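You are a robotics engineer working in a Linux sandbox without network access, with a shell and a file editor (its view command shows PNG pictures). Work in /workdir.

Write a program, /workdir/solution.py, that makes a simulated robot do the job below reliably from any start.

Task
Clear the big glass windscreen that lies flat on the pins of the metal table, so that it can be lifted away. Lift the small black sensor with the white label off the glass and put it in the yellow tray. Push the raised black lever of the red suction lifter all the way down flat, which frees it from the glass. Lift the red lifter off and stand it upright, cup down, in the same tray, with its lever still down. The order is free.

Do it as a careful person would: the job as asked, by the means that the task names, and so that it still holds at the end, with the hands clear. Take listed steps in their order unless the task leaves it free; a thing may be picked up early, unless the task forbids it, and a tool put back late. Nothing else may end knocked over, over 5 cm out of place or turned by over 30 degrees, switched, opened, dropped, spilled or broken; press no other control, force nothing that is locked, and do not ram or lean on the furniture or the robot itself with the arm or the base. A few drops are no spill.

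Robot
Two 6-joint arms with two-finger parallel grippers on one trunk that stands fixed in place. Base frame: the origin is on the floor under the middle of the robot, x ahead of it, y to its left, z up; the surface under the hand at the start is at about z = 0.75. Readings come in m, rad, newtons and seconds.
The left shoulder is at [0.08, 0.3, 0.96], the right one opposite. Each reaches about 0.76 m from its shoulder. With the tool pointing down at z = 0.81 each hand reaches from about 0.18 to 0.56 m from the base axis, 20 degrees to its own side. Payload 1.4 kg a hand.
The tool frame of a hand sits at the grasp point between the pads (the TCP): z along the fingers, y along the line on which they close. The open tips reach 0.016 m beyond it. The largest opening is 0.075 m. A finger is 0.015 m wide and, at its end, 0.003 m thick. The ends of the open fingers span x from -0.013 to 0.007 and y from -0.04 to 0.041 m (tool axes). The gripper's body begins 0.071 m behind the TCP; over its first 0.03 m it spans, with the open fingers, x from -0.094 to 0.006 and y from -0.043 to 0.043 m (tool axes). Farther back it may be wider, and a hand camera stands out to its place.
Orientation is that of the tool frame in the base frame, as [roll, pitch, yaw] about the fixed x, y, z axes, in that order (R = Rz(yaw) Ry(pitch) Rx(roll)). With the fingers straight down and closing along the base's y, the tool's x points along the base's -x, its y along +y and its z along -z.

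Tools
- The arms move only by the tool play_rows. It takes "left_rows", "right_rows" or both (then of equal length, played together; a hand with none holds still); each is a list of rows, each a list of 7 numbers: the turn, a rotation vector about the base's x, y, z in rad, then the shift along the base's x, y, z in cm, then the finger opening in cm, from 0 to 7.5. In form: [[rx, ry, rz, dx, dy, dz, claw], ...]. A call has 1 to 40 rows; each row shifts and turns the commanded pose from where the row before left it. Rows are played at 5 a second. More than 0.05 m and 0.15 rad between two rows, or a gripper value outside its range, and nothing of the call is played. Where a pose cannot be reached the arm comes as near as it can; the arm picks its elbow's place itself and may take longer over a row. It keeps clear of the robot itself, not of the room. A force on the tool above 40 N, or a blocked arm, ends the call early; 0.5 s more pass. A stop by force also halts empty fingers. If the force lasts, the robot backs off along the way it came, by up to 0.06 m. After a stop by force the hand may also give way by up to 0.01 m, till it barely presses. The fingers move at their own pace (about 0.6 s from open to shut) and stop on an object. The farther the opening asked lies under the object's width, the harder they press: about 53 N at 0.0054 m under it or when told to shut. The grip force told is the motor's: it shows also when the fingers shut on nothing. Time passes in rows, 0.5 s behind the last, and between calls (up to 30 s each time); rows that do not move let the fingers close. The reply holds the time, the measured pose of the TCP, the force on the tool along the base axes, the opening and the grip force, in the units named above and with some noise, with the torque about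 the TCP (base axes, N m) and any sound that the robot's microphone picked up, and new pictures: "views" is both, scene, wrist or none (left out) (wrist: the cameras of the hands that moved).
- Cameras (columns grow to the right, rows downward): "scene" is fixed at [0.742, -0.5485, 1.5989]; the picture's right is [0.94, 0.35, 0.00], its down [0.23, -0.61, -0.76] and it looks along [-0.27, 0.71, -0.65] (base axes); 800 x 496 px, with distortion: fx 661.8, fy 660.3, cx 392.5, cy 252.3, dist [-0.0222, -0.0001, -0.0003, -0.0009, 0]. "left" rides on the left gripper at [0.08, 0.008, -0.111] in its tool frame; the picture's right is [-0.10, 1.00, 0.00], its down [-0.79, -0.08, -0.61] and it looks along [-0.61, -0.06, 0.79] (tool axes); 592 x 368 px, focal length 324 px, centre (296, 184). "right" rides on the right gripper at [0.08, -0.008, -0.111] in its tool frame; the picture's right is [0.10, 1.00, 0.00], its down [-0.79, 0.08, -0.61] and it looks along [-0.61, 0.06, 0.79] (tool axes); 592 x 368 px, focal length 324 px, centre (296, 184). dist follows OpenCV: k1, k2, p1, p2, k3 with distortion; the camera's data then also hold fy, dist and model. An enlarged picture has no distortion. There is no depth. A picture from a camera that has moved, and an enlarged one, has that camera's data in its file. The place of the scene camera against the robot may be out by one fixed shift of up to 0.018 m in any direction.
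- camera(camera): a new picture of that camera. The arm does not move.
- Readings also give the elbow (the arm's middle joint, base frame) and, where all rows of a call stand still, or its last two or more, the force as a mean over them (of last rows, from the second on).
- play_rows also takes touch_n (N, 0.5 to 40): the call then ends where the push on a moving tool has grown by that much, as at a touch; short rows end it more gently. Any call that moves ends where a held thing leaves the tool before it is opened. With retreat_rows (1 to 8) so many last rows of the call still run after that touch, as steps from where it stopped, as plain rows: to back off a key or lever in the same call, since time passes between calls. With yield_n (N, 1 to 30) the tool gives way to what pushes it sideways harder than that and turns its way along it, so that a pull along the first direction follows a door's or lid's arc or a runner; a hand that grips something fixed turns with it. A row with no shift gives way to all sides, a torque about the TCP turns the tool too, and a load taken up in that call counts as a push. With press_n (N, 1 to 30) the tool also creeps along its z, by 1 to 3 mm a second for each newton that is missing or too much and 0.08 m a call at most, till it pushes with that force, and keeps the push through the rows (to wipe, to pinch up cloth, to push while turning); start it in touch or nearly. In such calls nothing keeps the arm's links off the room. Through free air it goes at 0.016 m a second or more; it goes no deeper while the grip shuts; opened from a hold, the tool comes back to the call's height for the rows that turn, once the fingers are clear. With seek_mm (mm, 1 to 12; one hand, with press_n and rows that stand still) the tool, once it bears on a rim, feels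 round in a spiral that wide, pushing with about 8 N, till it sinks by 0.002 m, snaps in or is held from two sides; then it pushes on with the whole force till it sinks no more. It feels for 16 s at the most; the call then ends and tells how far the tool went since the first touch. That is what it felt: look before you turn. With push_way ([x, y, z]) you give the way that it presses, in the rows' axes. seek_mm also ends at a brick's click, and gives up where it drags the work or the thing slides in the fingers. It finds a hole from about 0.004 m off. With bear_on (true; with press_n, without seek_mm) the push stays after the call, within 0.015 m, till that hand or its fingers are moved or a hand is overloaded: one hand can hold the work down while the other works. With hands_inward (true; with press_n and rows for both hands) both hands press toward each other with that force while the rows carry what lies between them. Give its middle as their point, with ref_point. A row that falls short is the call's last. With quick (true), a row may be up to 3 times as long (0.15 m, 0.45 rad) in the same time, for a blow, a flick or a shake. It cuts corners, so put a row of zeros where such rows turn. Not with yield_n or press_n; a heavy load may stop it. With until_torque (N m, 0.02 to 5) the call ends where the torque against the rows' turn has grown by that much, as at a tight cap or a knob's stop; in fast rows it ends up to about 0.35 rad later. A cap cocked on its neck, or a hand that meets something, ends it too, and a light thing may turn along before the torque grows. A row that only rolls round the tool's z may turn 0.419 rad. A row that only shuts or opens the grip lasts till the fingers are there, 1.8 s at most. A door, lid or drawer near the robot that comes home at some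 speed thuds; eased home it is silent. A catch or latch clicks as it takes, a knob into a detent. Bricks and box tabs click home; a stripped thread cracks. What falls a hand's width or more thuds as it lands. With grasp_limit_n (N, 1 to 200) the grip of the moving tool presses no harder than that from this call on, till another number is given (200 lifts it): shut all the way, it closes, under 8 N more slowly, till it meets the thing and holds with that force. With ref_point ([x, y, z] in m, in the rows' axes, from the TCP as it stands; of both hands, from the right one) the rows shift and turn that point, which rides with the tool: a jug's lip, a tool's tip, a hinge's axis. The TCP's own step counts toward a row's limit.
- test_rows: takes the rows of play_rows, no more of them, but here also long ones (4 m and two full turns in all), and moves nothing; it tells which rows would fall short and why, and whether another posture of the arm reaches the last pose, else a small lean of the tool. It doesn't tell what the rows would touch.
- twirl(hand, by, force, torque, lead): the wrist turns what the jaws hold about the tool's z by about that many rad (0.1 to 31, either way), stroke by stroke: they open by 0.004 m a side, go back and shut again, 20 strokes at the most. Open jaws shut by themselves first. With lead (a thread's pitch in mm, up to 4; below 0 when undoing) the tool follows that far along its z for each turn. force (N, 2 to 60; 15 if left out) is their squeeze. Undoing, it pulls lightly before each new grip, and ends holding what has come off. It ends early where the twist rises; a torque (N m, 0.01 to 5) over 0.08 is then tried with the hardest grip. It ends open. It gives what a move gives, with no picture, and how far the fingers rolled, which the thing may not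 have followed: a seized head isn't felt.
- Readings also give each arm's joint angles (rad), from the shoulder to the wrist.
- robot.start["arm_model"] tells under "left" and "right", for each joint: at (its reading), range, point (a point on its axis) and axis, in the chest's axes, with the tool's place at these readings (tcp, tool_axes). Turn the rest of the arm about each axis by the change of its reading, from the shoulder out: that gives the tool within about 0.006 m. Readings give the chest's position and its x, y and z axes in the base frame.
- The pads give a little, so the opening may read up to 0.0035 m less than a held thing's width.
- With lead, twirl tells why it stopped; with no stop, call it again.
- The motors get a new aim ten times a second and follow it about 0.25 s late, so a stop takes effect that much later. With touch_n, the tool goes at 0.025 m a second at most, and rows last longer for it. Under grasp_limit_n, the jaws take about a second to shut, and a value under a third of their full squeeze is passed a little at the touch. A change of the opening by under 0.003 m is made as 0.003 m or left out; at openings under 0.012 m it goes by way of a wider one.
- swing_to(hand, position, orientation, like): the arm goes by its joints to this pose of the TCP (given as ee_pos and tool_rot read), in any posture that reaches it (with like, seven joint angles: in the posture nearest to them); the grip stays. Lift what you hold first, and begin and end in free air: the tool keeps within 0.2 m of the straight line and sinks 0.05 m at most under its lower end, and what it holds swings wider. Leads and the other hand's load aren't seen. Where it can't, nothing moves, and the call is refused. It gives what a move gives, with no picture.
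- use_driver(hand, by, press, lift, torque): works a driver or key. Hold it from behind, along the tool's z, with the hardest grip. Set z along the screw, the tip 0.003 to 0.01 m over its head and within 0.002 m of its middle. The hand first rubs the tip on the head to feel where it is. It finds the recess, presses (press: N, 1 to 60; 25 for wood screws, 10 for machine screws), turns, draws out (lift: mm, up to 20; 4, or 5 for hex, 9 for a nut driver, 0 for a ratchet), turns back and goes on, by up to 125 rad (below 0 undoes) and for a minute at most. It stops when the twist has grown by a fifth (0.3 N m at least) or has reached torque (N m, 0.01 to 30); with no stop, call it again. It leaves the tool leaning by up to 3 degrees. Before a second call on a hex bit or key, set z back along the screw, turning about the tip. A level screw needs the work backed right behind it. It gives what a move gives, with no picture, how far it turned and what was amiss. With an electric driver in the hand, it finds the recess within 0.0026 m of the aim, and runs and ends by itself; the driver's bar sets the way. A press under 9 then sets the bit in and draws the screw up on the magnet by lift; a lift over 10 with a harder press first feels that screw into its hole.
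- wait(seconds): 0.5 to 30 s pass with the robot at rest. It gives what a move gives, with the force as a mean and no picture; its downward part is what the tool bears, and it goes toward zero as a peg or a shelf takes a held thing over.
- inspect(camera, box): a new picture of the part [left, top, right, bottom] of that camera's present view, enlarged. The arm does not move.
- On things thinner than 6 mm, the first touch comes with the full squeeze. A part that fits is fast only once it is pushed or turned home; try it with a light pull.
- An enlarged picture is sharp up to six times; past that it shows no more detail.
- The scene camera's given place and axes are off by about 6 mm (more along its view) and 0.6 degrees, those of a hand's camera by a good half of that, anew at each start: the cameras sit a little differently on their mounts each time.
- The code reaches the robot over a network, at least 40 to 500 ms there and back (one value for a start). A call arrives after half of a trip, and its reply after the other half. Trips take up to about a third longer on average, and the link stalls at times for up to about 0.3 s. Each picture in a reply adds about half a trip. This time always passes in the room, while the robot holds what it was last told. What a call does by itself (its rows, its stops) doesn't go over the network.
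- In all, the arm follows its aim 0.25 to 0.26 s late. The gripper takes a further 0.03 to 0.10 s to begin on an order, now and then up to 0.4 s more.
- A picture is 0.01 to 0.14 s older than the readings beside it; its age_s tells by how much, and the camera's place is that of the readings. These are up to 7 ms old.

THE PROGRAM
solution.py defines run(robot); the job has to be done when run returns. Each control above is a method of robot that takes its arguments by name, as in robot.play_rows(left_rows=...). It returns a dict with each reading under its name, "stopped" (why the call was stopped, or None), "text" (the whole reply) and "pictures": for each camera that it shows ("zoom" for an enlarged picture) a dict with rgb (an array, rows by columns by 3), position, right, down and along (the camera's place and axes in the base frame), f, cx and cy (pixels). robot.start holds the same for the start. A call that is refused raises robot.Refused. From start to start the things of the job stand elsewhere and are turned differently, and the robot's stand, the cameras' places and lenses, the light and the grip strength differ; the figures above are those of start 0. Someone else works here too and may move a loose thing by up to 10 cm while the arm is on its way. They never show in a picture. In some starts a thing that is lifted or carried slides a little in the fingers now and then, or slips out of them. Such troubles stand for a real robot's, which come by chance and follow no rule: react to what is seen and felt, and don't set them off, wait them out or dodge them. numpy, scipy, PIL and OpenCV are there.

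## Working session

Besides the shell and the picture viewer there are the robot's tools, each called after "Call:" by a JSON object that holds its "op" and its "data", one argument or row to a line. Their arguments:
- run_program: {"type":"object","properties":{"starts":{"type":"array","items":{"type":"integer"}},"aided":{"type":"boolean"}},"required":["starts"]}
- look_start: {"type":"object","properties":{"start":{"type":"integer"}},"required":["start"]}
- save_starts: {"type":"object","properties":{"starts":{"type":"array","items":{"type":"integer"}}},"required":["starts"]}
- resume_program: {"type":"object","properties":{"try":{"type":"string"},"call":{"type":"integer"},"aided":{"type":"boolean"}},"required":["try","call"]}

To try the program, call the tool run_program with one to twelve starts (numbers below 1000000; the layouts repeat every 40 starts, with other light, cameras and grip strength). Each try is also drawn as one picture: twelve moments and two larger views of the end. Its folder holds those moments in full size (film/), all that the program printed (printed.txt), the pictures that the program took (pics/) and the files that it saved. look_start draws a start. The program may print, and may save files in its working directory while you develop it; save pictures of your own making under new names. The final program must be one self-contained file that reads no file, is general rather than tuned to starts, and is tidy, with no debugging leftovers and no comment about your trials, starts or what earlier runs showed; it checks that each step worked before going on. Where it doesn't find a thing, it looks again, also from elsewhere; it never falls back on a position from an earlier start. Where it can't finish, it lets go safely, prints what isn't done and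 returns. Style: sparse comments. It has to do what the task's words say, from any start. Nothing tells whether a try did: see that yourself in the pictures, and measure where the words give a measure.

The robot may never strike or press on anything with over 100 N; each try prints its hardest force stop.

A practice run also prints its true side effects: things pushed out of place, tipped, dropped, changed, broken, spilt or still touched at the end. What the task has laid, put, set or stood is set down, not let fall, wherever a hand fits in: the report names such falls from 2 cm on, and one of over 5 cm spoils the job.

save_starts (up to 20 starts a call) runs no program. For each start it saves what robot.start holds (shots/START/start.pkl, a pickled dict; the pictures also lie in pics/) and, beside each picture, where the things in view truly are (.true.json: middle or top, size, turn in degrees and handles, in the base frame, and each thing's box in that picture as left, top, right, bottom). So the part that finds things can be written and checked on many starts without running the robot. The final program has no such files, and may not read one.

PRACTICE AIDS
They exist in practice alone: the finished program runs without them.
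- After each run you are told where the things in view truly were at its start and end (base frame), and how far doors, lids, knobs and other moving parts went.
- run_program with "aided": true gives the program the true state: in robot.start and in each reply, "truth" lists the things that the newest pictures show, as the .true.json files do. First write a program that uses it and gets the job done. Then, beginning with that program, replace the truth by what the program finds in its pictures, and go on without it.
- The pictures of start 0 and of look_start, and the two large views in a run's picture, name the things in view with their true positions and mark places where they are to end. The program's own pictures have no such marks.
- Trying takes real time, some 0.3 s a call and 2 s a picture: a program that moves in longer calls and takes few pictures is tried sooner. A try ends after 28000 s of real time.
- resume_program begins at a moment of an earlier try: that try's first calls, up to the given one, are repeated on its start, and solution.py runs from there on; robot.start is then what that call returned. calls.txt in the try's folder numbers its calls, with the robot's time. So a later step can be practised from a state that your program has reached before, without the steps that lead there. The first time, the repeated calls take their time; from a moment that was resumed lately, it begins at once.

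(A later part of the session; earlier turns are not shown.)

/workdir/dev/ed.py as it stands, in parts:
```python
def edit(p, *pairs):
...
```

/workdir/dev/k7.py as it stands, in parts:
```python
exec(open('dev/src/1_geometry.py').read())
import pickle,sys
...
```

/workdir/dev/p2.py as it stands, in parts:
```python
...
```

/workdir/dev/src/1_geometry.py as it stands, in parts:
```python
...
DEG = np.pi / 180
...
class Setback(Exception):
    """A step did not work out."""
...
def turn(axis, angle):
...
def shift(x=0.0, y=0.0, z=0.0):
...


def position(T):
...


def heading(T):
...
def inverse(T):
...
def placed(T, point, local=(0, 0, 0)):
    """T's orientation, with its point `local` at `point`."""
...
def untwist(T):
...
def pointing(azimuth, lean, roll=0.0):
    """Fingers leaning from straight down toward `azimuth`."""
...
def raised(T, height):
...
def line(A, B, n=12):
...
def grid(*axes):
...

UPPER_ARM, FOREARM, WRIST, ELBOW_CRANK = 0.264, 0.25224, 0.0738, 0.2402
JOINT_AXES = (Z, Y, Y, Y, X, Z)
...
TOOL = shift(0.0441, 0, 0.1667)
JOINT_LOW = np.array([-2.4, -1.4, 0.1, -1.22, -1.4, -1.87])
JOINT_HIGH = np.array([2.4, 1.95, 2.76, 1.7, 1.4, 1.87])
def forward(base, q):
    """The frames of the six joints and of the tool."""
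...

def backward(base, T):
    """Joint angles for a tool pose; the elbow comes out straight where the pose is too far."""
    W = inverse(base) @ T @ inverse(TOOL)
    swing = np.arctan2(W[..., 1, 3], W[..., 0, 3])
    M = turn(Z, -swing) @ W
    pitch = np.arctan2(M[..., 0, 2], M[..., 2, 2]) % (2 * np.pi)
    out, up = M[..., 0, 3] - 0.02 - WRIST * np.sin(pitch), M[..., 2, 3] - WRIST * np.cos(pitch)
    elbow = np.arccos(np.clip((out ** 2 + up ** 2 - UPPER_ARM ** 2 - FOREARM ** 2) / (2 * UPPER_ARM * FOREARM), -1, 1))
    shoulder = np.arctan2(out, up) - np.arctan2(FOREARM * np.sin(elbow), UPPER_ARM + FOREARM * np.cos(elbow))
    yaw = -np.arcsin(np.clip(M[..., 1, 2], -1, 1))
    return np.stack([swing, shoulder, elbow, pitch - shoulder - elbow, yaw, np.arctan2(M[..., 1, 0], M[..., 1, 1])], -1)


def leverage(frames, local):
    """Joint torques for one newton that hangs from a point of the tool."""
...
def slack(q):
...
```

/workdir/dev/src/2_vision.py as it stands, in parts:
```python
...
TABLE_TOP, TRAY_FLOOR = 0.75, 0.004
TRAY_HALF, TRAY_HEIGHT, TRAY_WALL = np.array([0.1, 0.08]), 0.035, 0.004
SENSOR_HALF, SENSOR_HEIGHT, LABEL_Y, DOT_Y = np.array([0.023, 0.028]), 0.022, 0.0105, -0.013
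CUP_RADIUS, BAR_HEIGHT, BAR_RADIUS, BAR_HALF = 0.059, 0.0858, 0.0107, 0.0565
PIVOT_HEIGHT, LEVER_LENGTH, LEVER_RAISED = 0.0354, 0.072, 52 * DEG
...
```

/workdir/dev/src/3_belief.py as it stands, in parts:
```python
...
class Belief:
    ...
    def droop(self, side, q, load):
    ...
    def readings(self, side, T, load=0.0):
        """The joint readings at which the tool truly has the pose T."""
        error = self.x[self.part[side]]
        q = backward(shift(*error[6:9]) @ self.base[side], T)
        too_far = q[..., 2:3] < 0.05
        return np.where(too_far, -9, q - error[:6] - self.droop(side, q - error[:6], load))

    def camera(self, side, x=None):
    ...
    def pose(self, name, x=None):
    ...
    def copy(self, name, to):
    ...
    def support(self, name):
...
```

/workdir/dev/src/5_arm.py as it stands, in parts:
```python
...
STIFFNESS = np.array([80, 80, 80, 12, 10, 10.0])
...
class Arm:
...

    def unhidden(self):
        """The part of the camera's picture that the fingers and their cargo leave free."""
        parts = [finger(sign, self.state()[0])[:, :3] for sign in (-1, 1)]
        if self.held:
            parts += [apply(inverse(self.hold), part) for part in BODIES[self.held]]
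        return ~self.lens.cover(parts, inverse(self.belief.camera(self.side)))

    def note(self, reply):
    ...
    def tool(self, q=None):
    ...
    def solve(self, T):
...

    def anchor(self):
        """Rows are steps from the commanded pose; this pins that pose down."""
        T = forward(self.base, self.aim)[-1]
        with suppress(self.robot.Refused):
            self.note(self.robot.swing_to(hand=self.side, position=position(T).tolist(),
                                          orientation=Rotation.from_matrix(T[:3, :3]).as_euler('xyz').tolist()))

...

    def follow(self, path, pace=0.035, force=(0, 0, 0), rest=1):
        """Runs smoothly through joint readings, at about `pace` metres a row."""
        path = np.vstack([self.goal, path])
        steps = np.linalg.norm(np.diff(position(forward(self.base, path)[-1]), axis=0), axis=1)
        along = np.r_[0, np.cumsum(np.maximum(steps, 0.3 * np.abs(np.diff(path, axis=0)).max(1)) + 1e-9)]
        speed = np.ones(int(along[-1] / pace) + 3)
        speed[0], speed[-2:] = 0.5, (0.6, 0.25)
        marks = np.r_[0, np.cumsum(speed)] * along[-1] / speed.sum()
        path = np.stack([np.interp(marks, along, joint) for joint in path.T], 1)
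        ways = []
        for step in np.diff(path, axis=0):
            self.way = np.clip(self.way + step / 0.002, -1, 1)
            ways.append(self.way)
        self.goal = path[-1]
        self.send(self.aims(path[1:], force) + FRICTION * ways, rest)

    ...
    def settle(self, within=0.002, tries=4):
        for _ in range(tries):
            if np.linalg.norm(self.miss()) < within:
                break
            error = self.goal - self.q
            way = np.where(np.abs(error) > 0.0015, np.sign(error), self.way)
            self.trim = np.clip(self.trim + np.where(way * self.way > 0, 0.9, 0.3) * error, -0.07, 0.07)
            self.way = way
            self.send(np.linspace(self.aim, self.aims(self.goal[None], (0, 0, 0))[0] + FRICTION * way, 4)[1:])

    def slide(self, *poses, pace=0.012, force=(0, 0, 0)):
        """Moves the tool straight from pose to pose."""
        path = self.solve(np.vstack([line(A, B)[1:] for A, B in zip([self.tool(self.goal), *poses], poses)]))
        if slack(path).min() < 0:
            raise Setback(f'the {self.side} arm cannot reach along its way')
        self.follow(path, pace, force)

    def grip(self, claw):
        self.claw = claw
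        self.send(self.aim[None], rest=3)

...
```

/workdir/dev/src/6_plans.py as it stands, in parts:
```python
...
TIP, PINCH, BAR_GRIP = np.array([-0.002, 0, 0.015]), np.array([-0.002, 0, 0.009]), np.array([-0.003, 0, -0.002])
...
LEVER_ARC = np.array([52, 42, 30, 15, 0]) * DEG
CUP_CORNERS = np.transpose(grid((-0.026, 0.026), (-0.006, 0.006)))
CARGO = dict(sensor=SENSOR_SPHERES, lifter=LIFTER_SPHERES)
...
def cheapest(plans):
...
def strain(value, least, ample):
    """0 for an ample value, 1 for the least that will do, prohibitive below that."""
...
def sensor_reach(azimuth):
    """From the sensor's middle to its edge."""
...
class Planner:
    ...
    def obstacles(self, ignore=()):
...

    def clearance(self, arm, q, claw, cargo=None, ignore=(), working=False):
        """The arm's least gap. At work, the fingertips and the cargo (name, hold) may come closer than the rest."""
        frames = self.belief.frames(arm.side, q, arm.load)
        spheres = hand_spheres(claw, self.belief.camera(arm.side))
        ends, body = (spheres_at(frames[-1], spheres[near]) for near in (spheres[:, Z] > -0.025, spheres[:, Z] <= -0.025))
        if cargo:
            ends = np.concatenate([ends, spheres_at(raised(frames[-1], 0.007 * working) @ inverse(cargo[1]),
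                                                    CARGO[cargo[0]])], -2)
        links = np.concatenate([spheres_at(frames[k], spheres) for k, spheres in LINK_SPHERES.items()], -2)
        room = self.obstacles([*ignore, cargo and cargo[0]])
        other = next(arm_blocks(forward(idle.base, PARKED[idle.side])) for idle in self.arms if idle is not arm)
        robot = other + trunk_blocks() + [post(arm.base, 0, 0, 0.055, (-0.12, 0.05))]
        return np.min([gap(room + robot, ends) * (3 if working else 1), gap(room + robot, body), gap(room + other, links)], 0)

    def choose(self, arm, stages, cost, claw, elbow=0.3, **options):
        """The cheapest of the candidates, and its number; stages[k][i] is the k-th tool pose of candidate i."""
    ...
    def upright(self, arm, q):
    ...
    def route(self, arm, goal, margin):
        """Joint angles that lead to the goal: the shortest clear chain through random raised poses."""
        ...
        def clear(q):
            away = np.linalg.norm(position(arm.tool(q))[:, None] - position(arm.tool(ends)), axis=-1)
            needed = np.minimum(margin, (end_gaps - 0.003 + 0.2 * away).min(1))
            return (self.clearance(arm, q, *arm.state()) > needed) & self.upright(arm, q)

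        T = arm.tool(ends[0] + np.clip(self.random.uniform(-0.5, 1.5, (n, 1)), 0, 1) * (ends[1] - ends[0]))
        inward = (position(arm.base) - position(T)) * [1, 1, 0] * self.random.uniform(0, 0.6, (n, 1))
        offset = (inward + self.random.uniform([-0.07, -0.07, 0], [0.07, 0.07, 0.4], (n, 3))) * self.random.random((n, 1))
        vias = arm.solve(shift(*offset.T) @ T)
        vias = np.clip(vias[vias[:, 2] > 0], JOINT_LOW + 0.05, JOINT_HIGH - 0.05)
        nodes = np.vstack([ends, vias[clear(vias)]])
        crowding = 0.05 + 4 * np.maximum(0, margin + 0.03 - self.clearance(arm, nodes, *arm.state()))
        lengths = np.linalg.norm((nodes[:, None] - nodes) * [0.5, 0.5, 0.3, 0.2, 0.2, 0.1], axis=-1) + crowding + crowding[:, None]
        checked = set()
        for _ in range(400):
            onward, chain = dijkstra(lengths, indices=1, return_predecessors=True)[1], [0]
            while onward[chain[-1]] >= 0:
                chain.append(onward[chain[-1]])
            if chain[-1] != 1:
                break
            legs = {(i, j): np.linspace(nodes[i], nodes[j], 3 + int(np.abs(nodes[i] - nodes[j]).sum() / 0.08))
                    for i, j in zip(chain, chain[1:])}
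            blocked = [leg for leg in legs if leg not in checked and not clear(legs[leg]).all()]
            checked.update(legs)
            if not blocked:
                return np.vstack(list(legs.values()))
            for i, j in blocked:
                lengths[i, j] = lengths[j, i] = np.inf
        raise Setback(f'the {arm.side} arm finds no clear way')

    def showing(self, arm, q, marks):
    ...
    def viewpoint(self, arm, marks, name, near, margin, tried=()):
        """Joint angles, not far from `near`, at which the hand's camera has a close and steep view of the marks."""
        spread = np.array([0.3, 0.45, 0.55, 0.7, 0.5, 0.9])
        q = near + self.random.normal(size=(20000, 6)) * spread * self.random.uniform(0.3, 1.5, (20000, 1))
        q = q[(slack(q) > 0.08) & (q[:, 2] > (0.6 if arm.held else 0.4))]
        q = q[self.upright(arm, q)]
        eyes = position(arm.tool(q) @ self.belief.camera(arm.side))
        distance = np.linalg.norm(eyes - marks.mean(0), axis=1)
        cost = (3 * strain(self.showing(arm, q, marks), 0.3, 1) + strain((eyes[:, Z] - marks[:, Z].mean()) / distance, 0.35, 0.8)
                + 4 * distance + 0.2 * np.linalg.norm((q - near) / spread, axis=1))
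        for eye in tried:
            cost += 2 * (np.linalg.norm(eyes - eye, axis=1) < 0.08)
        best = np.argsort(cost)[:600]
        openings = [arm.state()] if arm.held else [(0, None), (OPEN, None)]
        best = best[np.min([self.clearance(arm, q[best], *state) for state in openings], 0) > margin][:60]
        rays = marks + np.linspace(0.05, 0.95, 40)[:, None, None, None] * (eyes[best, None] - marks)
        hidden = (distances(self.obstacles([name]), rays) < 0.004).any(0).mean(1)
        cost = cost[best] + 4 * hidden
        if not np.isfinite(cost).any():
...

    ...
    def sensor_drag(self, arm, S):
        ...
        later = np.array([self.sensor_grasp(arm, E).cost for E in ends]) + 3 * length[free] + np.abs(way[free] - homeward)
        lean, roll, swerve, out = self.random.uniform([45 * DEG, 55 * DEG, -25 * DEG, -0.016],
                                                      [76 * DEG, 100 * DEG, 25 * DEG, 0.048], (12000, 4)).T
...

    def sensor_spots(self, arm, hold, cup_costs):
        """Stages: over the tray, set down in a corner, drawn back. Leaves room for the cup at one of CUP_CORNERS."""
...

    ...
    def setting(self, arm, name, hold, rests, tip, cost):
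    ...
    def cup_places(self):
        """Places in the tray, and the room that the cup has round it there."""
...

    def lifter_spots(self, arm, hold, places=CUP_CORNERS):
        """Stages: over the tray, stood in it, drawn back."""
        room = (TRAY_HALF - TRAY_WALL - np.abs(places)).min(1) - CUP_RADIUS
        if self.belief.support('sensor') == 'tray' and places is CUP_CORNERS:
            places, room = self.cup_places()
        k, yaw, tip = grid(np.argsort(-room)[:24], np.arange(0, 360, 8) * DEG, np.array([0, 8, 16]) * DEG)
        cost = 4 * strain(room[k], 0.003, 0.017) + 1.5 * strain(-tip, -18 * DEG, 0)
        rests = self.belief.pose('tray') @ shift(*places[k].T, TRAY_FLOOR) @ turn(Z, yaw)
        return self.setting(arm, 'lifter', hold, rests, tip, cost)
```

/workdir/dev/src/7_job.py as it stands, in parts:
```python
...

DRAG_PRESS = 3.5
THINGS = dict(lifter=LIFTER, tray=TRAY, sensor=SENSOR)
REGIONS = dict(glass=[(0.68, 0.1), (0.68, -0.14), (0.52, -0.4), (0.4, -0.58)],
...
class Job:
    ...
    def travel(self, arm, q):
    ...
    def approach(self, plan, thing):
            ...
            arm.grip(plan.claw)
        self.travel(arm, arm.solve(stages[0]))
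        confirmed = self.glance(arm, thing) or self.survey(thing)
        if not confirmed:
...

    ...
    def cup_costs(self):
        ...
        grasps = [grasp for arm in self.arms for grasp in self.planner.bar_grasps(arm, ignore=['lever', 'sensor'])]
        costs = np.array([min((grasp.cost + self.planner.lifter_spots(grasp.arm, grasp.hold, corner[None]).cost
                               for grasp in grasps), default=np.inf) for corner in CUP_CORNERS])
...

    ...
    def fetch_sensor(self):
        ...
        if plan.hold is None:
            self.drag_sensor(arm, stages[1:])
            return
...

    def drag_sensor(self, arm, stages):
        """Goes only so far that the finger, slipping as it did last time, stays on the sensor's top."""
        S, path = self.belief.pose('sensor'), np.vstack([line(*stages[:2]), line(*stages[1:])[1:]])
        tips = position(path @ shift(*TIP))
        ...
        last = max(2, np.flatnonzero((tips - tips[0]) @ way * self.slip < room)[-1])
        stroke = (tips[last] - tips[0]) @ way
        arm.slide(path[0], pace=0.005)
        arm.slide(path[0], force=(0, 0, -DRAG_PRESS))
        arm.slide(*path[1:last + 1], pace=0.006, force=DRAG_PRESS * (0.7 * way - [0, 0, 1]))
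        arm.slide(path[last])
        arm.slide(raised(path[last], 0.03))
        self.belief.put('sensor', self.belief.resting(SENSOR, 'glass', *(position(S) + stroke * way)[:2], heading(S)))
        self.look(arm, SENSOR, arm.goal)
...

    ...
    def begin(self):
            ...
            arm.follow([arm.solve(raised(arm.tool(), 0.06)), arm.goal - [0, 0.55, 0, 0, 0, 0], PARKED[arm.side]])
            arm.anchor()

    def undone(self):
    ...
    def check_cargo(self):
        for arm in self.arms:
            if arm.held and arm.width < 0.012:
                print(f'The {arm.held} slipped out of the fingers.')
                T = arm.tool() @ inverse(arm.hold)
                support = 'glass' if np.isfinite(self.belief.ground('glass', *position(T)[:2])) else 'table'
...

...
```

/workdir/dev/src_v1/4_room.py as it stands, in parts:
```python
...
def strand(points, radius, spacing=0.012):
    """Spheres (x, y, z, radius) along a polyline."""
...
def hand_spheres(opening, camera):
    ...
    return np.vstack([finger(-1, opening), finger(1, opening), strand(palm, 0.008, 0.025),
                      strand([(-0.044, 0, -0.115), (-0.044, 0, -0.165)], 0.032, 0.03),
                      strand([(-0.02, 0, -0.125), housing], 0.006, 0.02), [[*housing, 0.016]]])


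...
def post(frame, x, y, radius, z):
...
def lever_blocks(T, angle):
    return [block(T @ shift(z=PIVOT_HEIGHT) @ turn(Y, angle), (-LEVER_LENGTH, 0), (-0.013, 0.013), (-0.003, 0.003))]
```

View /tmp/p.png

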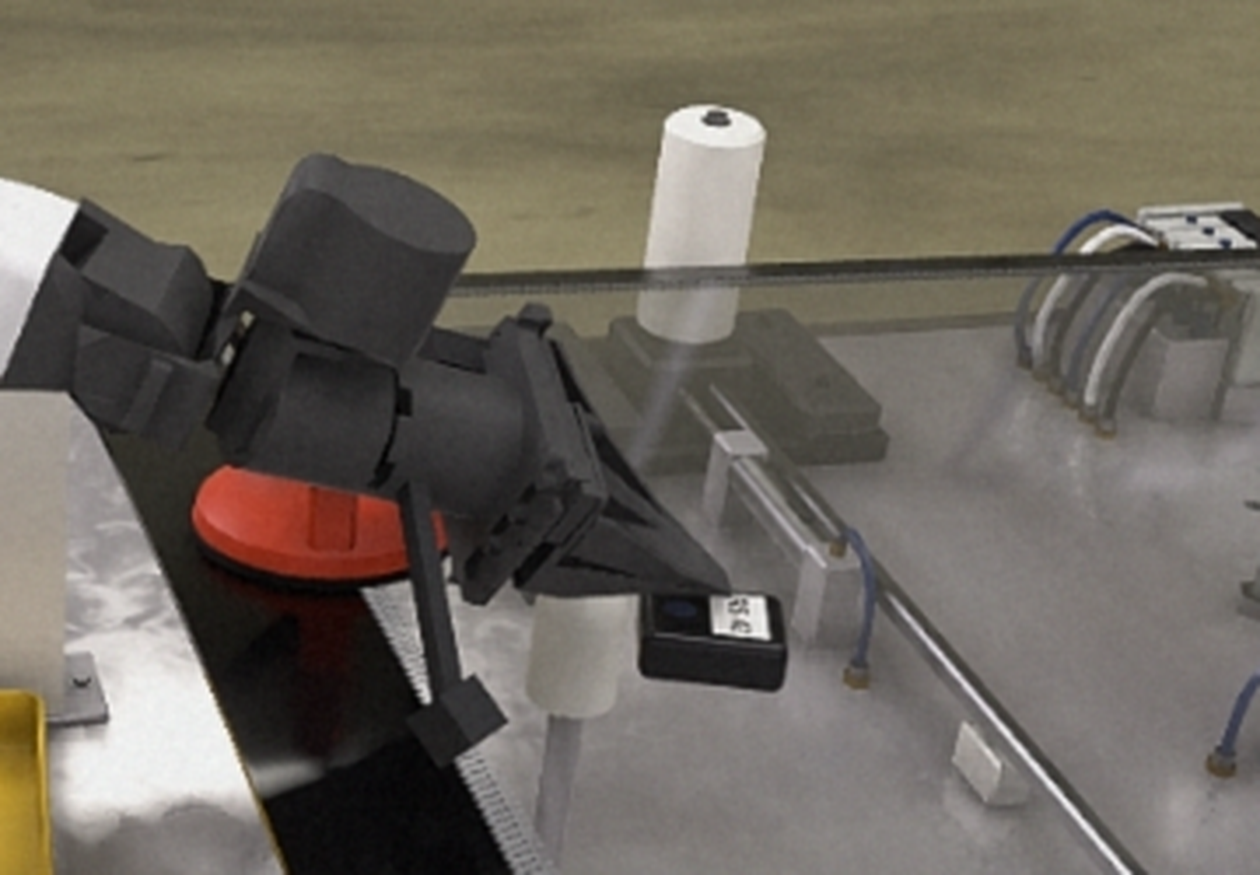

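```bash
cd /workdir && cp -r dev/src dev/src_v2 && grep -n "PIVOT_HEIGHT\b.*=\|LEVER_LENGTH.*=\|BAR_HEIGHT.*=\|CUP_RADIUS.*=\|TRAY_HALF.*=\|SENSOR_HALF.*=\|GLASS_EDGE.*=" dev/src/2_vision.py | head; cat > /tmp/e.py <<'E'
exec(open('dev/ed.py').read())
edit('1_geometry.py',
 (('def backward(base, T):', '    yaw = -np.arcsin'), '''def backward(base, T):
    """Joint angles for a tool pose. The arm stretches toward a pose that is just too far; beyond that they are absurd."""
    W = inverse(base) @ T @ inverse(TOOL)
    swing = np.arctan2(W[..., 1, 3], W[..., 0, 3])
    M = turn(Z, -swing) @ W
    pitch = np.arctan2(M[..., 0, 2], M[..., 2, 2]) % (2 * np.pi)
    out, up = M[..., 0, 3] - 0.02 - WRIST * np.sin(pitch), M[..., 2, 3] - WRIST * np.cos(pitch)
    bend = (out ** 2 + up ** 2 - UPPER_ARM ** 2 - FOREARM ** 2) / (2 * UPPER_ARM * FOREARM)
    elbow = np.where(bend > 1.02, -9, np.arccos(np.clip(bend, -1, np.cos(STRAIGHTEST))))
    shoulder = np.arctan2(out, up) - np.arctan2(FOREARM * np.sin(elbow), UPPER_ARM + FOREARM * np.cos(elbow))
'''),
 ('UPPER_ARM, FOREARM, WRIST, ELBOW_CRANK = 0.264, 0.25224, 0.0738, 0.2402','UPPER_ARM, FOREARM, WRIST, ELBOW_CRANK, STRAIGHTEST = 0.264, 0.25224, 0.0738, 0.2402, 0.16'),
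 ('JOINT_LOW = np.array([-2.4, -1.4, 0.1,','JOINT_LOW = np.array([-2.4, -1.4, 0.06,'))
edit('3_belief.py',
 ('''        q = backward(shift(*error[6:9]) @ self.base[side], T)
        too_far = q[..., 2:3] < 0.05
        return np.where(too_far, -9, q - error[:6] - self.droop(side, q - error[:6], load))
''','''        q = backward(shift(*error[6:9]) @ self.base[side], T) - error[:6]
        return q - self.droop(side, q, load)

    def wrist_error(self, side):
        return self.x[self.part[side]][3]
'''))
edit('4_room.py',
 ("strand([(-0.044, 0, -0.115), (-0.044, 0, -0.165)], 0.032, 0.03)","strand([(-0.044, 0, -0.125), (-0.044, 0, -0.175)], 0.038, 0.03)"),
 ("(-0.013, 0.013), (-0.003, 0.003))]","(-0.013, 0.013), (-0.03, 0.003))]"))
edit('5_arm.py',
 (('    def anchor(self):', '    def follow('), '''    def reach(self, T):
        q = self.solve(T)
        if slack(q).min() < 0:
            raise Setback(f'the {self.side} arm cannot reach that')
        return q

    def aims(self, path, force=(0, 0, 0)):
        """Commands that make up for the load and for the force that the fingers are to exert."""
        frames = forward(self.base, path)
        torque = -self.load * leverage(frames, (0, 0, 0))
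        for k, (F, axis) in enumerate(zip(frames, JOINT_AXES)):
            torque[:, k] += (np.cross(F[:, :3, axis], position(frames[-1]) - position(F)) * force).sum(-1)
        return path + torque / STIFFNESS + self.trim

    def swing(self, aim):
        T = forward(self.base, aim)[-1]
        reply = self.robot.swing_to(hand=self.side, position=position(T).tolist(),
                                    orientation=Rotation.from_matrix(T[:3, :3]).as_euler('xyz').tolist())
        self.aim = aim
        return reply

    def anchor(self, aim):
        """Rows are steps from the commanded pose; this pins that pose down."""
        with suppress(self.robot.Refused):
            self.note(self.swing(aim))

    def check(self, reply):
        self.note(reply)
        if reply['stopped']:
            self.goal, self.aim = self.q.copy(), self.q.copy()
            self.anchor(self.aims(self.q[None])[0] if self.load and not self.emptied() else self.aim)
            raise Setback(f'the {self.side} arm was stopped ({reply["stopped"]})')

    def play(self, aims, rest):
        aims = np.vstack([self.aim, aims])
        T = forward(self.base, aims)[-1]
        parts = 1 + np.maximum(np.linalg.norm(np.diff(position(T), axis=0), axis=1) // 0.045,
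                               np.abs(np.diff(aims, axis=0)).sum(1) // 0.145).astype(int)
        aims = np.vstack([aims[:1]] + [np.linspace(a, b, n + 1)[1:] for a, b, n in zip(aims, aims[1:], parts)])
        T = forward(self.base, np.vstack([aims] + [aims[-1]] * rest))[-1]
        rows = np.c_[untwist(T[1:] @ inverse(T[:-1]))[:, :3], 100 * np.diff(position(T), axis=0),
                     np.full(len(T) - 1, 100 * self.claw)]
        for batch in np.array_split(rows, 1 + (len(rows) - 1) // 40):
            self.check(self.robot.play_rows(**{self.side + '_rows': batch.tolist()}))
        self.aim = aims[-1]

    def hop(self, aims):
        """Rows take the sag of a loaded wrist for a blockage and then let it sink; short swings do not."""
        for aim in aims[::-2][::-1]:
            try:
                self.check(self.swing(aim))
            except self.robot.Refused:
                self.play(aim[None], 0)
        self.check(self.robot.wait(seconds=0.6))

    def send(self, aims, rest=1):
        aims = np.clip(aims, JOINT_LOW - 0.03, JOINT_HIGH + 0.03)
        if self.load:
            self.hop(aims)
        else:
            self.play(aims, rest)
        if self.emptied():
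            raise Setback(f'the {self.held} slipped out of the fingers')

'''),
 ("self.aims(self.goal[None], (0, 0, 0))[0]","self.aims(self.goal[None])[0]"),
 (("        path = self.solve(np.vstack([line(A, B)[1:]","    def grip("), '''        lines = [line(A, B)[1:] for A, B in zip([self.tool(self.goal), *poses], poses)]
        self.follow(self.reach(np.vstack(lines)), pace, force)

'''),
 ('''    def unhidden(self):''','''    def emptied(self):
        return bool(self.held) and self.width < 0.012

    def unhidden(self):'''))
edit('6_plans.py',
 ("def clearance(self, arm, q, claw, cargo=None, ignore=(), working=False):","def clearance(self, arm, q, claw, cargo=None, ignore=(), shun=(), working=False):"),
 ("room = self.obstacles([*ignore, cargo and cargo[0]])","room = self.obstacles([*ignore, cargo and cargo[0]]) + list(shun)"),
 ('''        vias = arm.solve(shift(*offset.T) @ T)
        vias = np.clip(vias[vias[:, 2] > 0], JOINT_LOW + 0.05, JOINT_HIGH - 0.05)
''','''        vias = arm.solve(shift(*offset.T) @ T)
        nods = self.random.uniform([-0.2, -0.6, -0.1, -0.2, -0.2, -0.3], [0.2, -0.2, 0.5, 0.2, 0.2, 0.3], (n // 3, 6))
        vias = np.vstack([vias[vias[:, 2] > 0], np.resize(ends, nods.shape) + nods * self.random.random((n // 3, 1))])
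        vias = np.clip(vias, JOINT_LOW + 0.05, JOINT_HIGH - 0.05)
'''),
 ('''        raise Setback(f'the {arm.side} arm finds no clear way')
''','''        if margin > 0.015:
            return self.route(arm, goal, 0.7 * margin)
        raise Setback(f'the {arm.side} arm finds no clear way')
'''),
 ('''        q = q[self.upright(arm, q)]
        eyes''','''        q = np.vstack([arm.goal, q[self.upright(arm, q)]])
        eyes'''),
 (("        lean, roll, swerve, out = self.random.uniform(","    def sensor_spots("), '''        lean, roll, swerve, out = grid(np.r_[48:68:4, 67:77:1.5] * DEG, np.array([-95, -88, -80, -70, 70, 80, 88, 95]) * DEG,
                                       np.array([-22, -14, -7, 0, 7, 14, 22]) * DEG, np.arange(-0.016, 0.049, 0.003))
        azimuth = homeward + np.pi + swerve
        over = out - sensor_reach(azimuth - heading(S))
        touch = np.c_[out * np.cos(azimuth), out * np.sin(azimuth), 0.002 - np.maximum(over, 0) * np.tan(80 * DEG - lean)]
        unhooked = (over < 0.008) * (2.5 + 3 * strain(out, -0.018, 0.012) + strain(np.abs(roll), 65 * DEG, 85 * DEG))
        cost = strain(-over, -0.014, -0.012) + unhooked + strain(-lean, -80 * DEG, -50 * DEG)
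        shun = [post(belief.pose('lifter'), 0, 0, 0.075, (0, 0.115))] if belief.support('lifter') == 'glass' else []

        def stage(P, lean):
            return placed(pointing(azimuth, lean, roll), position(P @ shift(z=SENSOR_HEIGHT)) + touch, TIP)

        plans = []
        for k in np.argsort(later)[:4]:
            stages = [stage(raised(S, 0.025), lean + 6 * DEG), stage(S, lean), stage(line(S, ends[k], 3)[1], np.minimum(lean, 68 * DEG)),
                      stage(ends[k], np.minimum(lean, 62 * DEG))]
            plans.append(self.choose(arm, stages, cost + later[k], 0, 0.2, ignore=['sensor'], shun=shun)[0])
        return cheapest(plans)

'''),
 ('''        rests = self.belief.pose('tray') @ shift(*places[k].T, TRAY_FLOOR) @ turn(Z, yaw)
        return self.setting(arm, 'lifter', hold, rests, tip, cost)''','''        rests = shift(*places[k].T, TRAY_FLOOR) @ turn(Z, yaw)
        if sensor_follows:
            lever_end = position(rests @ shift(x=-LEVER_LENGTH))[:, :2]
            cost += 2 * strain(np.linalg.norm(lever_end + np.sign(places[k]) * SENSOR_CORNER, axis=1), 0.03, 0.07)
        return self.setting(arm, 'lifter', hold, self.belief.pose('tray') @ rests, tip, cost)'''),
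 ("def lifter_spots(self, arm, hold, places=CUP_CORNERS):","def lifter_spots(self, arm, hold, corner=None):"),
 ('''        room = (TRAY_HALF - TRAY_WALL - np.abs(places)).min(1) - CUP_RADIUS
        if self.belief.support('sensor') == 'tray' and places is CUP_CORNERS:
            places, room = self.cup_places()
''','''        places, sensor_follows = CUP_CORNERS if corner is None else corner[None], False
        room = (TRAY_HALF - TRAY_WALL - np.abs(places)).min(1) - CUP_RADIUS
        if corner is None and self.belief.support('sensor') == 'tray':
            places, room = self.cup_places()
        elif corner is None:
            sensor_follows = True
'''),
 ("CUP_CORNERS = np.transpose(grid((-0.026, 0.026), (-0.006, 0.006)))","CUP_CORNERS, SENSOR_CORNER = np.transpose(grid((-0.026, 0.026), (-0.006, 0.006))), np.array([0.063, 0.038])"))
edit('7_job.py',
 ("DRAG_PRESS = 3.5\n","DRAG_PRESS, WRIST_GIVE, WRIST_YIELD = 4.5, 11 * DEG, 1.6 * DEG\n"),
 ("        self.travel(arm, arm.solve(stages[0]))\n        confirmed","        self.travel(arm, arm.reach(stages[0]))\n        confirmed"),
 ("            self.travel(arm, arm.solve(stages[0]))\n        arm.slide","            self.travel(arm, arm.reach(stages[0]))\n        arm.slide"),
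 ('''        arm.slide(path[0], force=(0, 0, -DRAG_PRESS))
        arm.slide(*path[1:last + 1], pace=0.006, force=DRAG_PRESS * (0.7 * way - [0, 0, 1]))
''','''        arm.slide(path[0], force=(0, 0, -press))
        arm.slide(*path[1:last + 1], pace=0.006, force=press * (0.7 * way - [0, 0, 1]))
'''),
 ("        stroke = (tips[last] - tips[0]) @ way\n","        stroke = (tips[last] - tips[0]) @ way\n        press = np.clip((WRIST_GIVE + self.belief.wrist_error(arm.side)) / WRIST_YIELD, 2, DRAG_PRESS)\n"),
 ("        arm.slide(raised(path[last], 0.03))\n","        arm.slide(path[last] @ inverse(stages[1]) @ stages[0])\n"),
 ("S, path = self.belief.pose('sensor'), np.vstack([line(*stages[:2]), line(*stages[1:])[1:]])","S, path = self.belief.pose('sensor'), np.vstack([line(*stages[1:3]), line(*stages[2:])[1:]])"),
 ("self.drag_sensor(arm, stages[1:])","self.drag_sensor(arm, stages)"),
 ("grasp.hold, corner[None]).cost","grasp.hold, corner).cost"),
 ("            arm.anchor()\n","            arm.anchor(arm.aim)\n"),
 ('''            if arm.held and arm.width < 0.012:
                print(f'The {arm.held} slipped out of the fingers.')
''','''            if arm.emptied():
'''))
E
python3 /tmp/e.py && dev/build.sh && OMP_NUM_THREADS=1 python3 dev/p2.py | sed 's/  */ /g'
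```

```text
6:TRAY_HALF, TRAY_HEIGHT, TRAY_WALL = np.array([0.1, 0.08]), 0.035, 0.004
7:SENSOR_HALF, SENSOR_HEIGHT, LABEL_Y, DOT_Y = np.array([0.023, 0.028]), 0.022, 0.0105, -0.013
8:CUP_RADIUS, BAR_HEIGHT, BAR_RADIUS, BAR_HALF = 0.059, 0.0858, 0.0107, 0.0565
9:PIVOT_HEIGHT, LEVER_LENGTH, LEVER_RAISED = 0.0354, 0.072, 52 * DEG
10:LIFTER_SEAT, GLASS_SLOPE, GLASS_CURVE, GLASS_EDGE = 0.9568, 0.1, 0.13, -0.09
1657 solution.py
0 -4.5 none | no lifter none
0 0 cost 7.7 out -3 lean 72 q [ 0.34 1.21 0.28 0.4 -0.23 -1.61] len 99 gaps [24. 9. 15. 18.] | no lifter cost 7.7 out -3 lean 72 q [ 0.34 1.21 0.28 0.4 -0.23 -1.61] len 99 gaps [24. 9. 15. 18.]
0 4 cost 6.1 out 2 lean 69 q [ 0.35 1.14 0.36 0.37 -0.22 -1.62] len 99 gaps [29. 15. 15. 22.] | no lifter cost 6.1 out 2 lean 69 q [ 0.35 1.14 0.36 0.37 -0.22 -1.62] len 99 gaps [29. 15. 15. 22.]
34 -4.5 none | no lifter cost 8.7 out -10 lean 74 q [-0.34 1.26 0.23 0.42 0.26 1.61] len 129 gaps [23. 9. 21. 35.]
34 0 none | no lifter cost 6.4 out -2 lean 72 q [-0.36 1.18 0.33 0.37 0.24 1.62] len 129 gaps [28. 14. 20. 34.]
34 4 none | no lifter cost 5.2 out 4 lean 69 q [-0.38 1.12 0.4 0.34 0.22 1.62] len 129 gaps [33. 19. 19. 34.]
27 -4.5 none | no lifter cost 9.4 out -13 lean 74 q [-0.38 1.27 0.21 0.44 0.26 1.61] len 129 gaps [24. 10. 21. 35.]
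27 0 none | no lifter cost 6.7 out -2 lean 73 q [-0.4 1.2 0.32 0.34 0.24 1.61] len 129 gaps [26. 12. 21. 34.]
27 4 none | no lifter cost 5.4 out 4 lean 70 q [-0.41 1.13 0.39 0.31 0.22 1.62] len 129 gaps [31. 17. 20. 34.]
13 -4.5 none | no lifter cost 4.7 out 7 lean 67 q [-0.33 1.08 0.46 0.51 0.24 1.64] len 160 gaps [36. 21. 21. 33.]
13 0 none | no lifter cost 2.6 out 36 lean 69 q [-0.35 1.14 0.36 0.43 0.22 1.62] len 129 gaps [30. 16. 17. 27.]
13 4 none | no lifter cost 1.9 out 36 lean 64 q [-0.36 1.07 0.44 0.44 0.2 1.63] len 130 gaps [37. 23. 23. 27.]
10 -4.5 cost 6.5 out 2 lean 69 q [ 0.21 1.14 0.35 0.53 -0.23 -1.63] len 129 gaps [30. 15. 16. 20.] | no lifter cost 6.5 out 2 lean 69 q [ 0.21 1.14 0.35 0.53 -0.23 -1.63] len 129 gaps [30. 15. 16. 20.]
10 0 cost 5.5 out 8 lean 67 q [ 0.22 1.04 0.52 0.41 -0.22 -1.63] len 130 gaps [32. 18. 18. 24.] | no lifter cost 5.5 out 8 lean 67 q [ 0.22 1.04 0.52 0.41 -0.22 -1.63] len 130 gaps [32. 18. 18. 24.]
10 4 cost 3.2 out 37 lean 69 q [ 0.24 1.11 0.41 0.35 -0.21 -1.62] len 129 gaps [29. 14. 15. 19.] | no lifter cost 3.2 out 37 lean 69 q [ 0.24 1.11 0.41 0.35 -0.21 -1.62] len 129 gaps [29. 14. 15. 19.]
16 -4.5 cost 6.6 out 9 lean 70 q [ 0.47 1.16 0.35 0.47 0.06 -1.52] len 99 gaps [27. 13. 16. 13.] | no lifter cost 6.6 out 9 lean 70 q [ 0.47 1.16 0.35 0.47 0.06 -1.52] len 99 gaps [27. 13. 16. 13.]
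16 0 cost 4.3 out 37 lean 72 q [ 0.42 1.17 0.34 0.36 -0.22 -1.61] len 99 gaps [23. 9. 15. 25.] | no lifter cost 4.3 out 37 lean 72 q [ 0.42 1.17 0.34 0.36 -0.22 -1.61] len 99 gaps [23. 9. 15. 25.]
16 4 cost 3.1 out 37 lean 67 q [ 0.44 1.09 0.44 0.36 -0.2 -1.62] len 100 gaps [30. 16. 15. 24.] | no lifter cost 3.1 out 37 lean 67 q [ 0.44 1.09 0.44 0.36 -0.2 -1.62] len 100 gaps [30. 16. 15. 24.]
39 -4.5 cost 6.1 out 8 lean 70 q [ 0.22 1.14 0.37 0.47 0.06 -1.51] len 129 gaps [29. 15. 18. 14.] | no lifter cost 6.1 out 8 lean 70 q [ 0.22 1.14 0.37 0.47 0.06 -1.51] len 129 gaps [29. 15. 18. 14.]
39 0 cost 3.6 out 38 lean 72 q [0.11 1.16 0.35 0.36 0.08 1.56] len 129 gaps [25. 11. 17. 11.] | no lifter cost 3.6 out 38 lean 72 q [0.11 1.16 0.35 0.36 0.08 1.56] len 129 gaps [25. 11. 17. 11.]
39 4 cost 2.7 out 38 lean 67 q [0.11 1.07 0.46 0.35 0.08 1.57] len 100 gaps [33. 18. 18. 27.] | no lifter cost 2.7 out 38 lean 67 q [0.11 1.07 0.46 0.35 0.08 1.57] len 100 gaps [33. 18. 18. 27.]
```

Call:
{"op": "run_program", "data": {
  "starts": [0,13,27,34,35,1],
  "aided": true
}}

```text
start 0: the program ran to its end; ended at 326 s after 128 calls; force stops 1, the hardest at 40 N; side effects: none; picture: runs/027_start0/film.png
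truly, at the start (base frame, m): rain sensor middle [0.784, -0.043, 0.98], turned 12.0 degrees; kit tray top [0.369, 0.077, 0.754], turned -63.0 degrees; red lifter lever middle [0.704, 0.106, 1.014], turned to 51.9 degrees (shut 0.0, open 52.0); suction lifter middle [0.72, 0.106, 1.005], turned -90.0 degrees; near stop roller middle [0.594, -0.19, 0.901], turned to 0.0 degrees (shut 0.0, open 360.0); kit tray middle [0.369, 0.077, 0.767], turned -63.0 degrees; far stop roller middle [0.594, -0.56, 0.901], turned to 0.0 degrees (shut 0.0, open 360.0)
truly, at the end (base frame, m): rain sensor middle [0.785, -0.043, 0.98], turned 12.0 degrees; red lifter lever middle [0.366, 0.046, 0.791], turned to -0.0 degrees (shut 0.0, open 52.0); suction lifter middle [0.391, 0.054, 0.802], turned -72.0 degrees
truly, parts that move: red lifter lever turns from 0 (shut) to 52 (open) degrees: 51.9 at the start, -0 to 51.9 on the way, -0 at the end; near stop roller turns from 0 (shut) to 360 (open) degrees: 0 at the start, 0 to 0 on the way, 0 at the end; far stop roller turns from 0 (shut) to 360 (open) degrees: 0 at the start, 0 to 0 on the way, 0 at the end; glass feeler slides from 0 (shut) to 25 (open) mm: 10.8 at the start, 10.8 to 10.8 on the way, 10.8 at the end
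Setback: the right arm cannot get at the sensor.
Setback: the left arm was stopped (stopped in row 7 (left hand): the force on the tool passed its limit at 40 N (the readings are from after the stop); the commanded pose is now the measured one).
Setback: the right arm cannot get at the sensor.
Setback: the right arm cannot get at the sensor.
Setback: the right arm cannot get at the sensor.
Setback: the right arm cannot get at the sensor.
Setback: the right arm cannot get at the sensor.
Setback: the right arm cannot get at the sensor.
Setback: the right arm cannot get at the sensor.
Setback: the right arm cannot get at the sensor.
Not done: the sensor does not stand in the tray
calls 128 time 326.2 cpu 51

start 13: the program ran to its end; ended at 904 s after 331 calls; force stops 0; side effects: none; picture: runs/027_start13/film.png
truly, at the start (base frame, m): rain sensor middle [0.737, 0.063, 0.979], turned -111.0 degrees; kit tray top [0.403, 0.262, 0.754], turned -7.0 degrees; red lifter lever middle [0.604, 0.206, 1.014], turned to 51.9 degrees (shut 0.0, open 52.0); suction lifter middle [0.62, 0.206, 1.005], turned -90.0 degrees; kit tray middle [0.403, 0.262, 0.767], turned -7.0 degrees; far stop roller middle [0.494, -0.46, 0.901], turned to 0.0 degrees (shut 0.0, open 360.0); near stop roller middle [0.494, -0.09, 0.901], turned to 0.0 degrees (shut 0.0, open 360.0)
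truly, at the end (base frame, m): rain sensor middle [0.345, 0.229, 0.765], turned -173.0 degrees; red lifter lever middle [0.423, 0.25, 0.791], turned to -0.0 degrees (shut 0.0, open 52.0); suction lifter middle [0.434, 0.274, 0.802], turned -24.0 degrees
truly, parts that move: red lifter lever turns from 0 (shut) to 52 (open) degrees: 51.9 at the start, 0 to 51.9 on the way, -0 at the end; far stop roller turns from 0 (shut) to 360 (open) degrees: 0 at the start, 0 to 0 on the way, 0 at the end; near stop roller turns from 0 (shut) to 360 (open) degrees: 0 at the start, 0 to 0 on the way, 0 at the end; glass feeler slides from 0 (shut) to 25 (open) mm: 10.8 at the start, 10.8 to 10.8 on the way, 10.8 at the end
Done.
calls 331 time 903.3 cpu 193

start 27: the program ran to its end; ended at 464 s after 186 calls; force stops 0; side effects: none; picture: runs/027_start27/film.png
truly, at the start (base frame, m): rain sensor middle [0.767, 0.001, 0.98], turned -5.0 degrees; kit tray top [0.355, 0.179, 0.754], turned -115.0 degrees; red lifter lever middle [0.654, 0.156, 1.014], turned to 51.9 degrees (shut 0.0, open 52.0); suction lifter middle [0.67, 0.156, 1.005], turned -90.0 degrees; kit tray middle [0.355, 0.179, 0.767], turned -115.0 degrees; near stop roller middle [0.544, -0.14, 0.901], turned to 0.0 degrees (shut 0.0, open 360.0); far stop roller middle [0.544, -0.51, 0.901], turned to 0.0 degrees (shut 0.0, open 360.0); glass feeler middle [0.79, 0.47, 0.88], slid to 0.0108 (shut 0.0, open 0.025)
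truly, at the end (base frame, m): rain sensor middle [0.303, 0.138, 0.765], turned 58.0 degrees; kit tray top [0.355, 0.18, 0.754], turned -115.0 degrees; red lifter lever middle [0.365, 0.183, 0.791], turned to -0.0 degrees (shut 0.0, open 52.0); suction lifter middle [0.377, 0.207, 0.802], turned -24.0 degrees; far stop roller middle [0.544, -0.51, 0.901], turned to 0.0 degrees (shut 0.0, open 360.0)
truly, parts that move: red lifter lever turns from 0 (shut) to 52 (open) degrees: 51.9 at the start, -0 to 51.9 on the way, -0 at the end; near stop roller turns from 0 (shut) to 360 (open) degrees: 0 at the start, 0 to 0 on the way, 0 at the end; far stop roller turns from 0 (shut) to 360 (open) degrees: 0 at the start, 0 to 0 on the way, 0 at the end; glass feeler slides from 0 (shut) to 25 (open) mm: 10.8 at the start, 10.8 to 10.8 on the way, 10.8 at the end
Done.
calls 186 time 463.6 cpu 80

start 34: the program ran to its end; ended at 1614 s after 633 calls; force stops 0; side effects: none; picture: runs/027_start34/film.png
truly, at the start (base frame, m): rain sensor middle [0.774, 0.028, 0.978], turned 74.0 degrees; kit tray top [0.366, 0.103, 0.754], turned -9.0 degrees; red lifter lever middle [0.654, 0.156, 1.014], turned to 51.9 degrees (shut 0.0, open 52.0); suction lifter middle [0.67, 0.156, 1.005], turned -90.0 degrees; near stop roller middle [0.544, -0.14, 0.901], turned to 0.0 degrees (shut 0.0, open 360.0); kit tray middle [0.366, 0.103, 0.767], turned -9.0 degrees; far stop roller middle [0.544, -0.51, 0.901], turned to 0.0 degrees (shut 0.0, open 360.0); glass feeler middle [0.79, 0.47, 0.88], slid to 0.0108 (shut 0.0, open 0.025)
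truly, at the end (base frame, m): rain sensor middle [0.766, 0.033, 0.978], turned 74.0 degrees; red lifter lever middle [0.37, 0.089, 0.791], turned to -0.0 degrees (shut 0.0, open 52.0); suction lifter middle [0.397, 0.089, 0.802], turned -90.0 degrees
truly, parts that move: red lifter lever turns from 0 (shut) to 52 (open) degrees: 51.9 at the start, -0 to 51.9 on the way, -0 at the end; near stop roller turns from 0 (shut) to 360 (open) degrees: 0 at the start, 0 to 0 on the way, 0 at the end; far stop roller turns from 0 (shut) to 360 (open) degrees: 0 at the start, 0 to 0 on the way, 0 at the end; glass feeler slides from 0 (shut) to 25 (open) mm: 10.8 at the start, 10.8 to 10.8 on the way, 10.8 at the end
Not done: the sensor does not stand in the tray
calls 633 time 1613.6 cpu 341

start 35: the program ran to its end; ended at 246 s after 106 calls; force stops 0; side effects: none; picture: runs/027_start35/film.png
truly, at the start (base frame, m): rain sensor middle [0.582, -0.355, 0.985], turned 36.0 degrees; kit tray top [0.532, 0.124, 0.754], turned -117.0 degrees; red lifter lever middle [0.715, -0.14, 1.014], turned to 51.9 degrees (shut 0.0, open 52.0); suction lifter middle [0.725, -0.152, 1.005], turned -135.0 degrees; far stop roller middle [0.165, -0.533, 0.901], turned to 0.0 degrees (shut 0.0, open 360.0); near stop roller middle [0.427, -0.272, 0.901], turned to 0.0 degrees (shut 0.0, open 360.0); kit tray middle [0.532, 0.124, 0.767], turned -117.0 degrees
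truly, at the end (base frame, m): rain sensor middle [0.539, 0.07, 0.765], turned 88.0 degrees; kit tray top [0.533, 0.126, 0.754], turned -117.0 degrees; red lifter lever middle [0.514, 0.143, 0.791], turned to -0.0 degrees (shut 0.0, open 52.0); suction lifter middle [0.537, 0.157, 0.802], turned -59.0 degrees; far stop roller middle [0.165, -0.533, 0.901], turned to 0.0 degrees (shut 0.0, open 360.0); near stop roller middle [0.427, -0.272, 0.901], turned to 0.0 degrees (shut 0.0, open 360.0); black-edged windscreen middle [0.695, -0.687, 0.937], turned 135.0 degrees
truly, parts that move: red lifter lever turns from 0 (shut) to 52 (open) degrees: 51.9 at the start, -0 to 51.9 on the way, -0 at the end; far stop roller turns from 0 (shut) to 360 (open) degrees: 0 at the start, 0 to 0 on the way, 0 at the end; near stop roller turns from 0 (shut) to 360 (open) degrees: 0 at the start, 0 to 0 on the way, 0 at the end; glass feeler slides from 0 (shut) to 25 (open) mm: 10.8 at the start, 10.8 to 10.8 on the way, 10.8 at the end
Done.
calls 106 time 244.8 cpu 11

start 1: the program ran to its end; ended at 236 s after 112 calls; force stops 0; side effects: none; picture: runs/027_start1/film.png
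truly, at the start (base frame, m): rain sensor middle [0.616, -0.092, 0.983], turned 46.0 degrees; kit tray top [0.427, 0.05, 0.754], turned 15.0 degrees; red lifter lever middle [0.604, 0.106, 1.014], turned to 51.9 degrees (shut 0.0, open 52.0); suction lifter middle [0.62, 0.106, 1.005], turned -90.0 degrees; near stop roller middle [0.494, -0.19, 0.901], turned to 0.0 degrees (shut 0.0, open 360.0); far stop roller middle [0.494, -0.56, 0.901], turned to 0.0 degrees (shut 0.0, open 360.0); kit tray middle [0.427, 0.05, 0.767], turned 15.0 degrees
truly, at the end (base frame, m): rain sensor middle [0.364, 0.057, 0.765], turned 0.0 degrees; kit tray top [0.427, 0.05, 0.754], turned 15.0 degrees; red lifter lever middle [0.431, 0.05, 0.791], turned to -0.0 degrees (shut 0.0, open 52.0); suction lifter middle [0.458, 0.05, 0.802], turned -90.0 degrees; far stop roller middle [0.494, -0.56, 0.901], turned to 0.0 degrees (shut 0.0, open 360.0)
truly, parts that move: red lifter lever turns from 0 (shut) to 52 (open) degrees: 51.9 at the start, -0 to 51.9 on the way, -0 at the end; near stop roller turns from 0 (shut) to 360 (open) degrees: 0 at the start, 0 to 0 on the way, 0 at the end; far stop roller turns from 0 (shut) to 360 (open) degrees: 0 at the start, 0 to 0 on the way, 0 at the end
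Done.
calls 112 time 235.9 cpu 29
```

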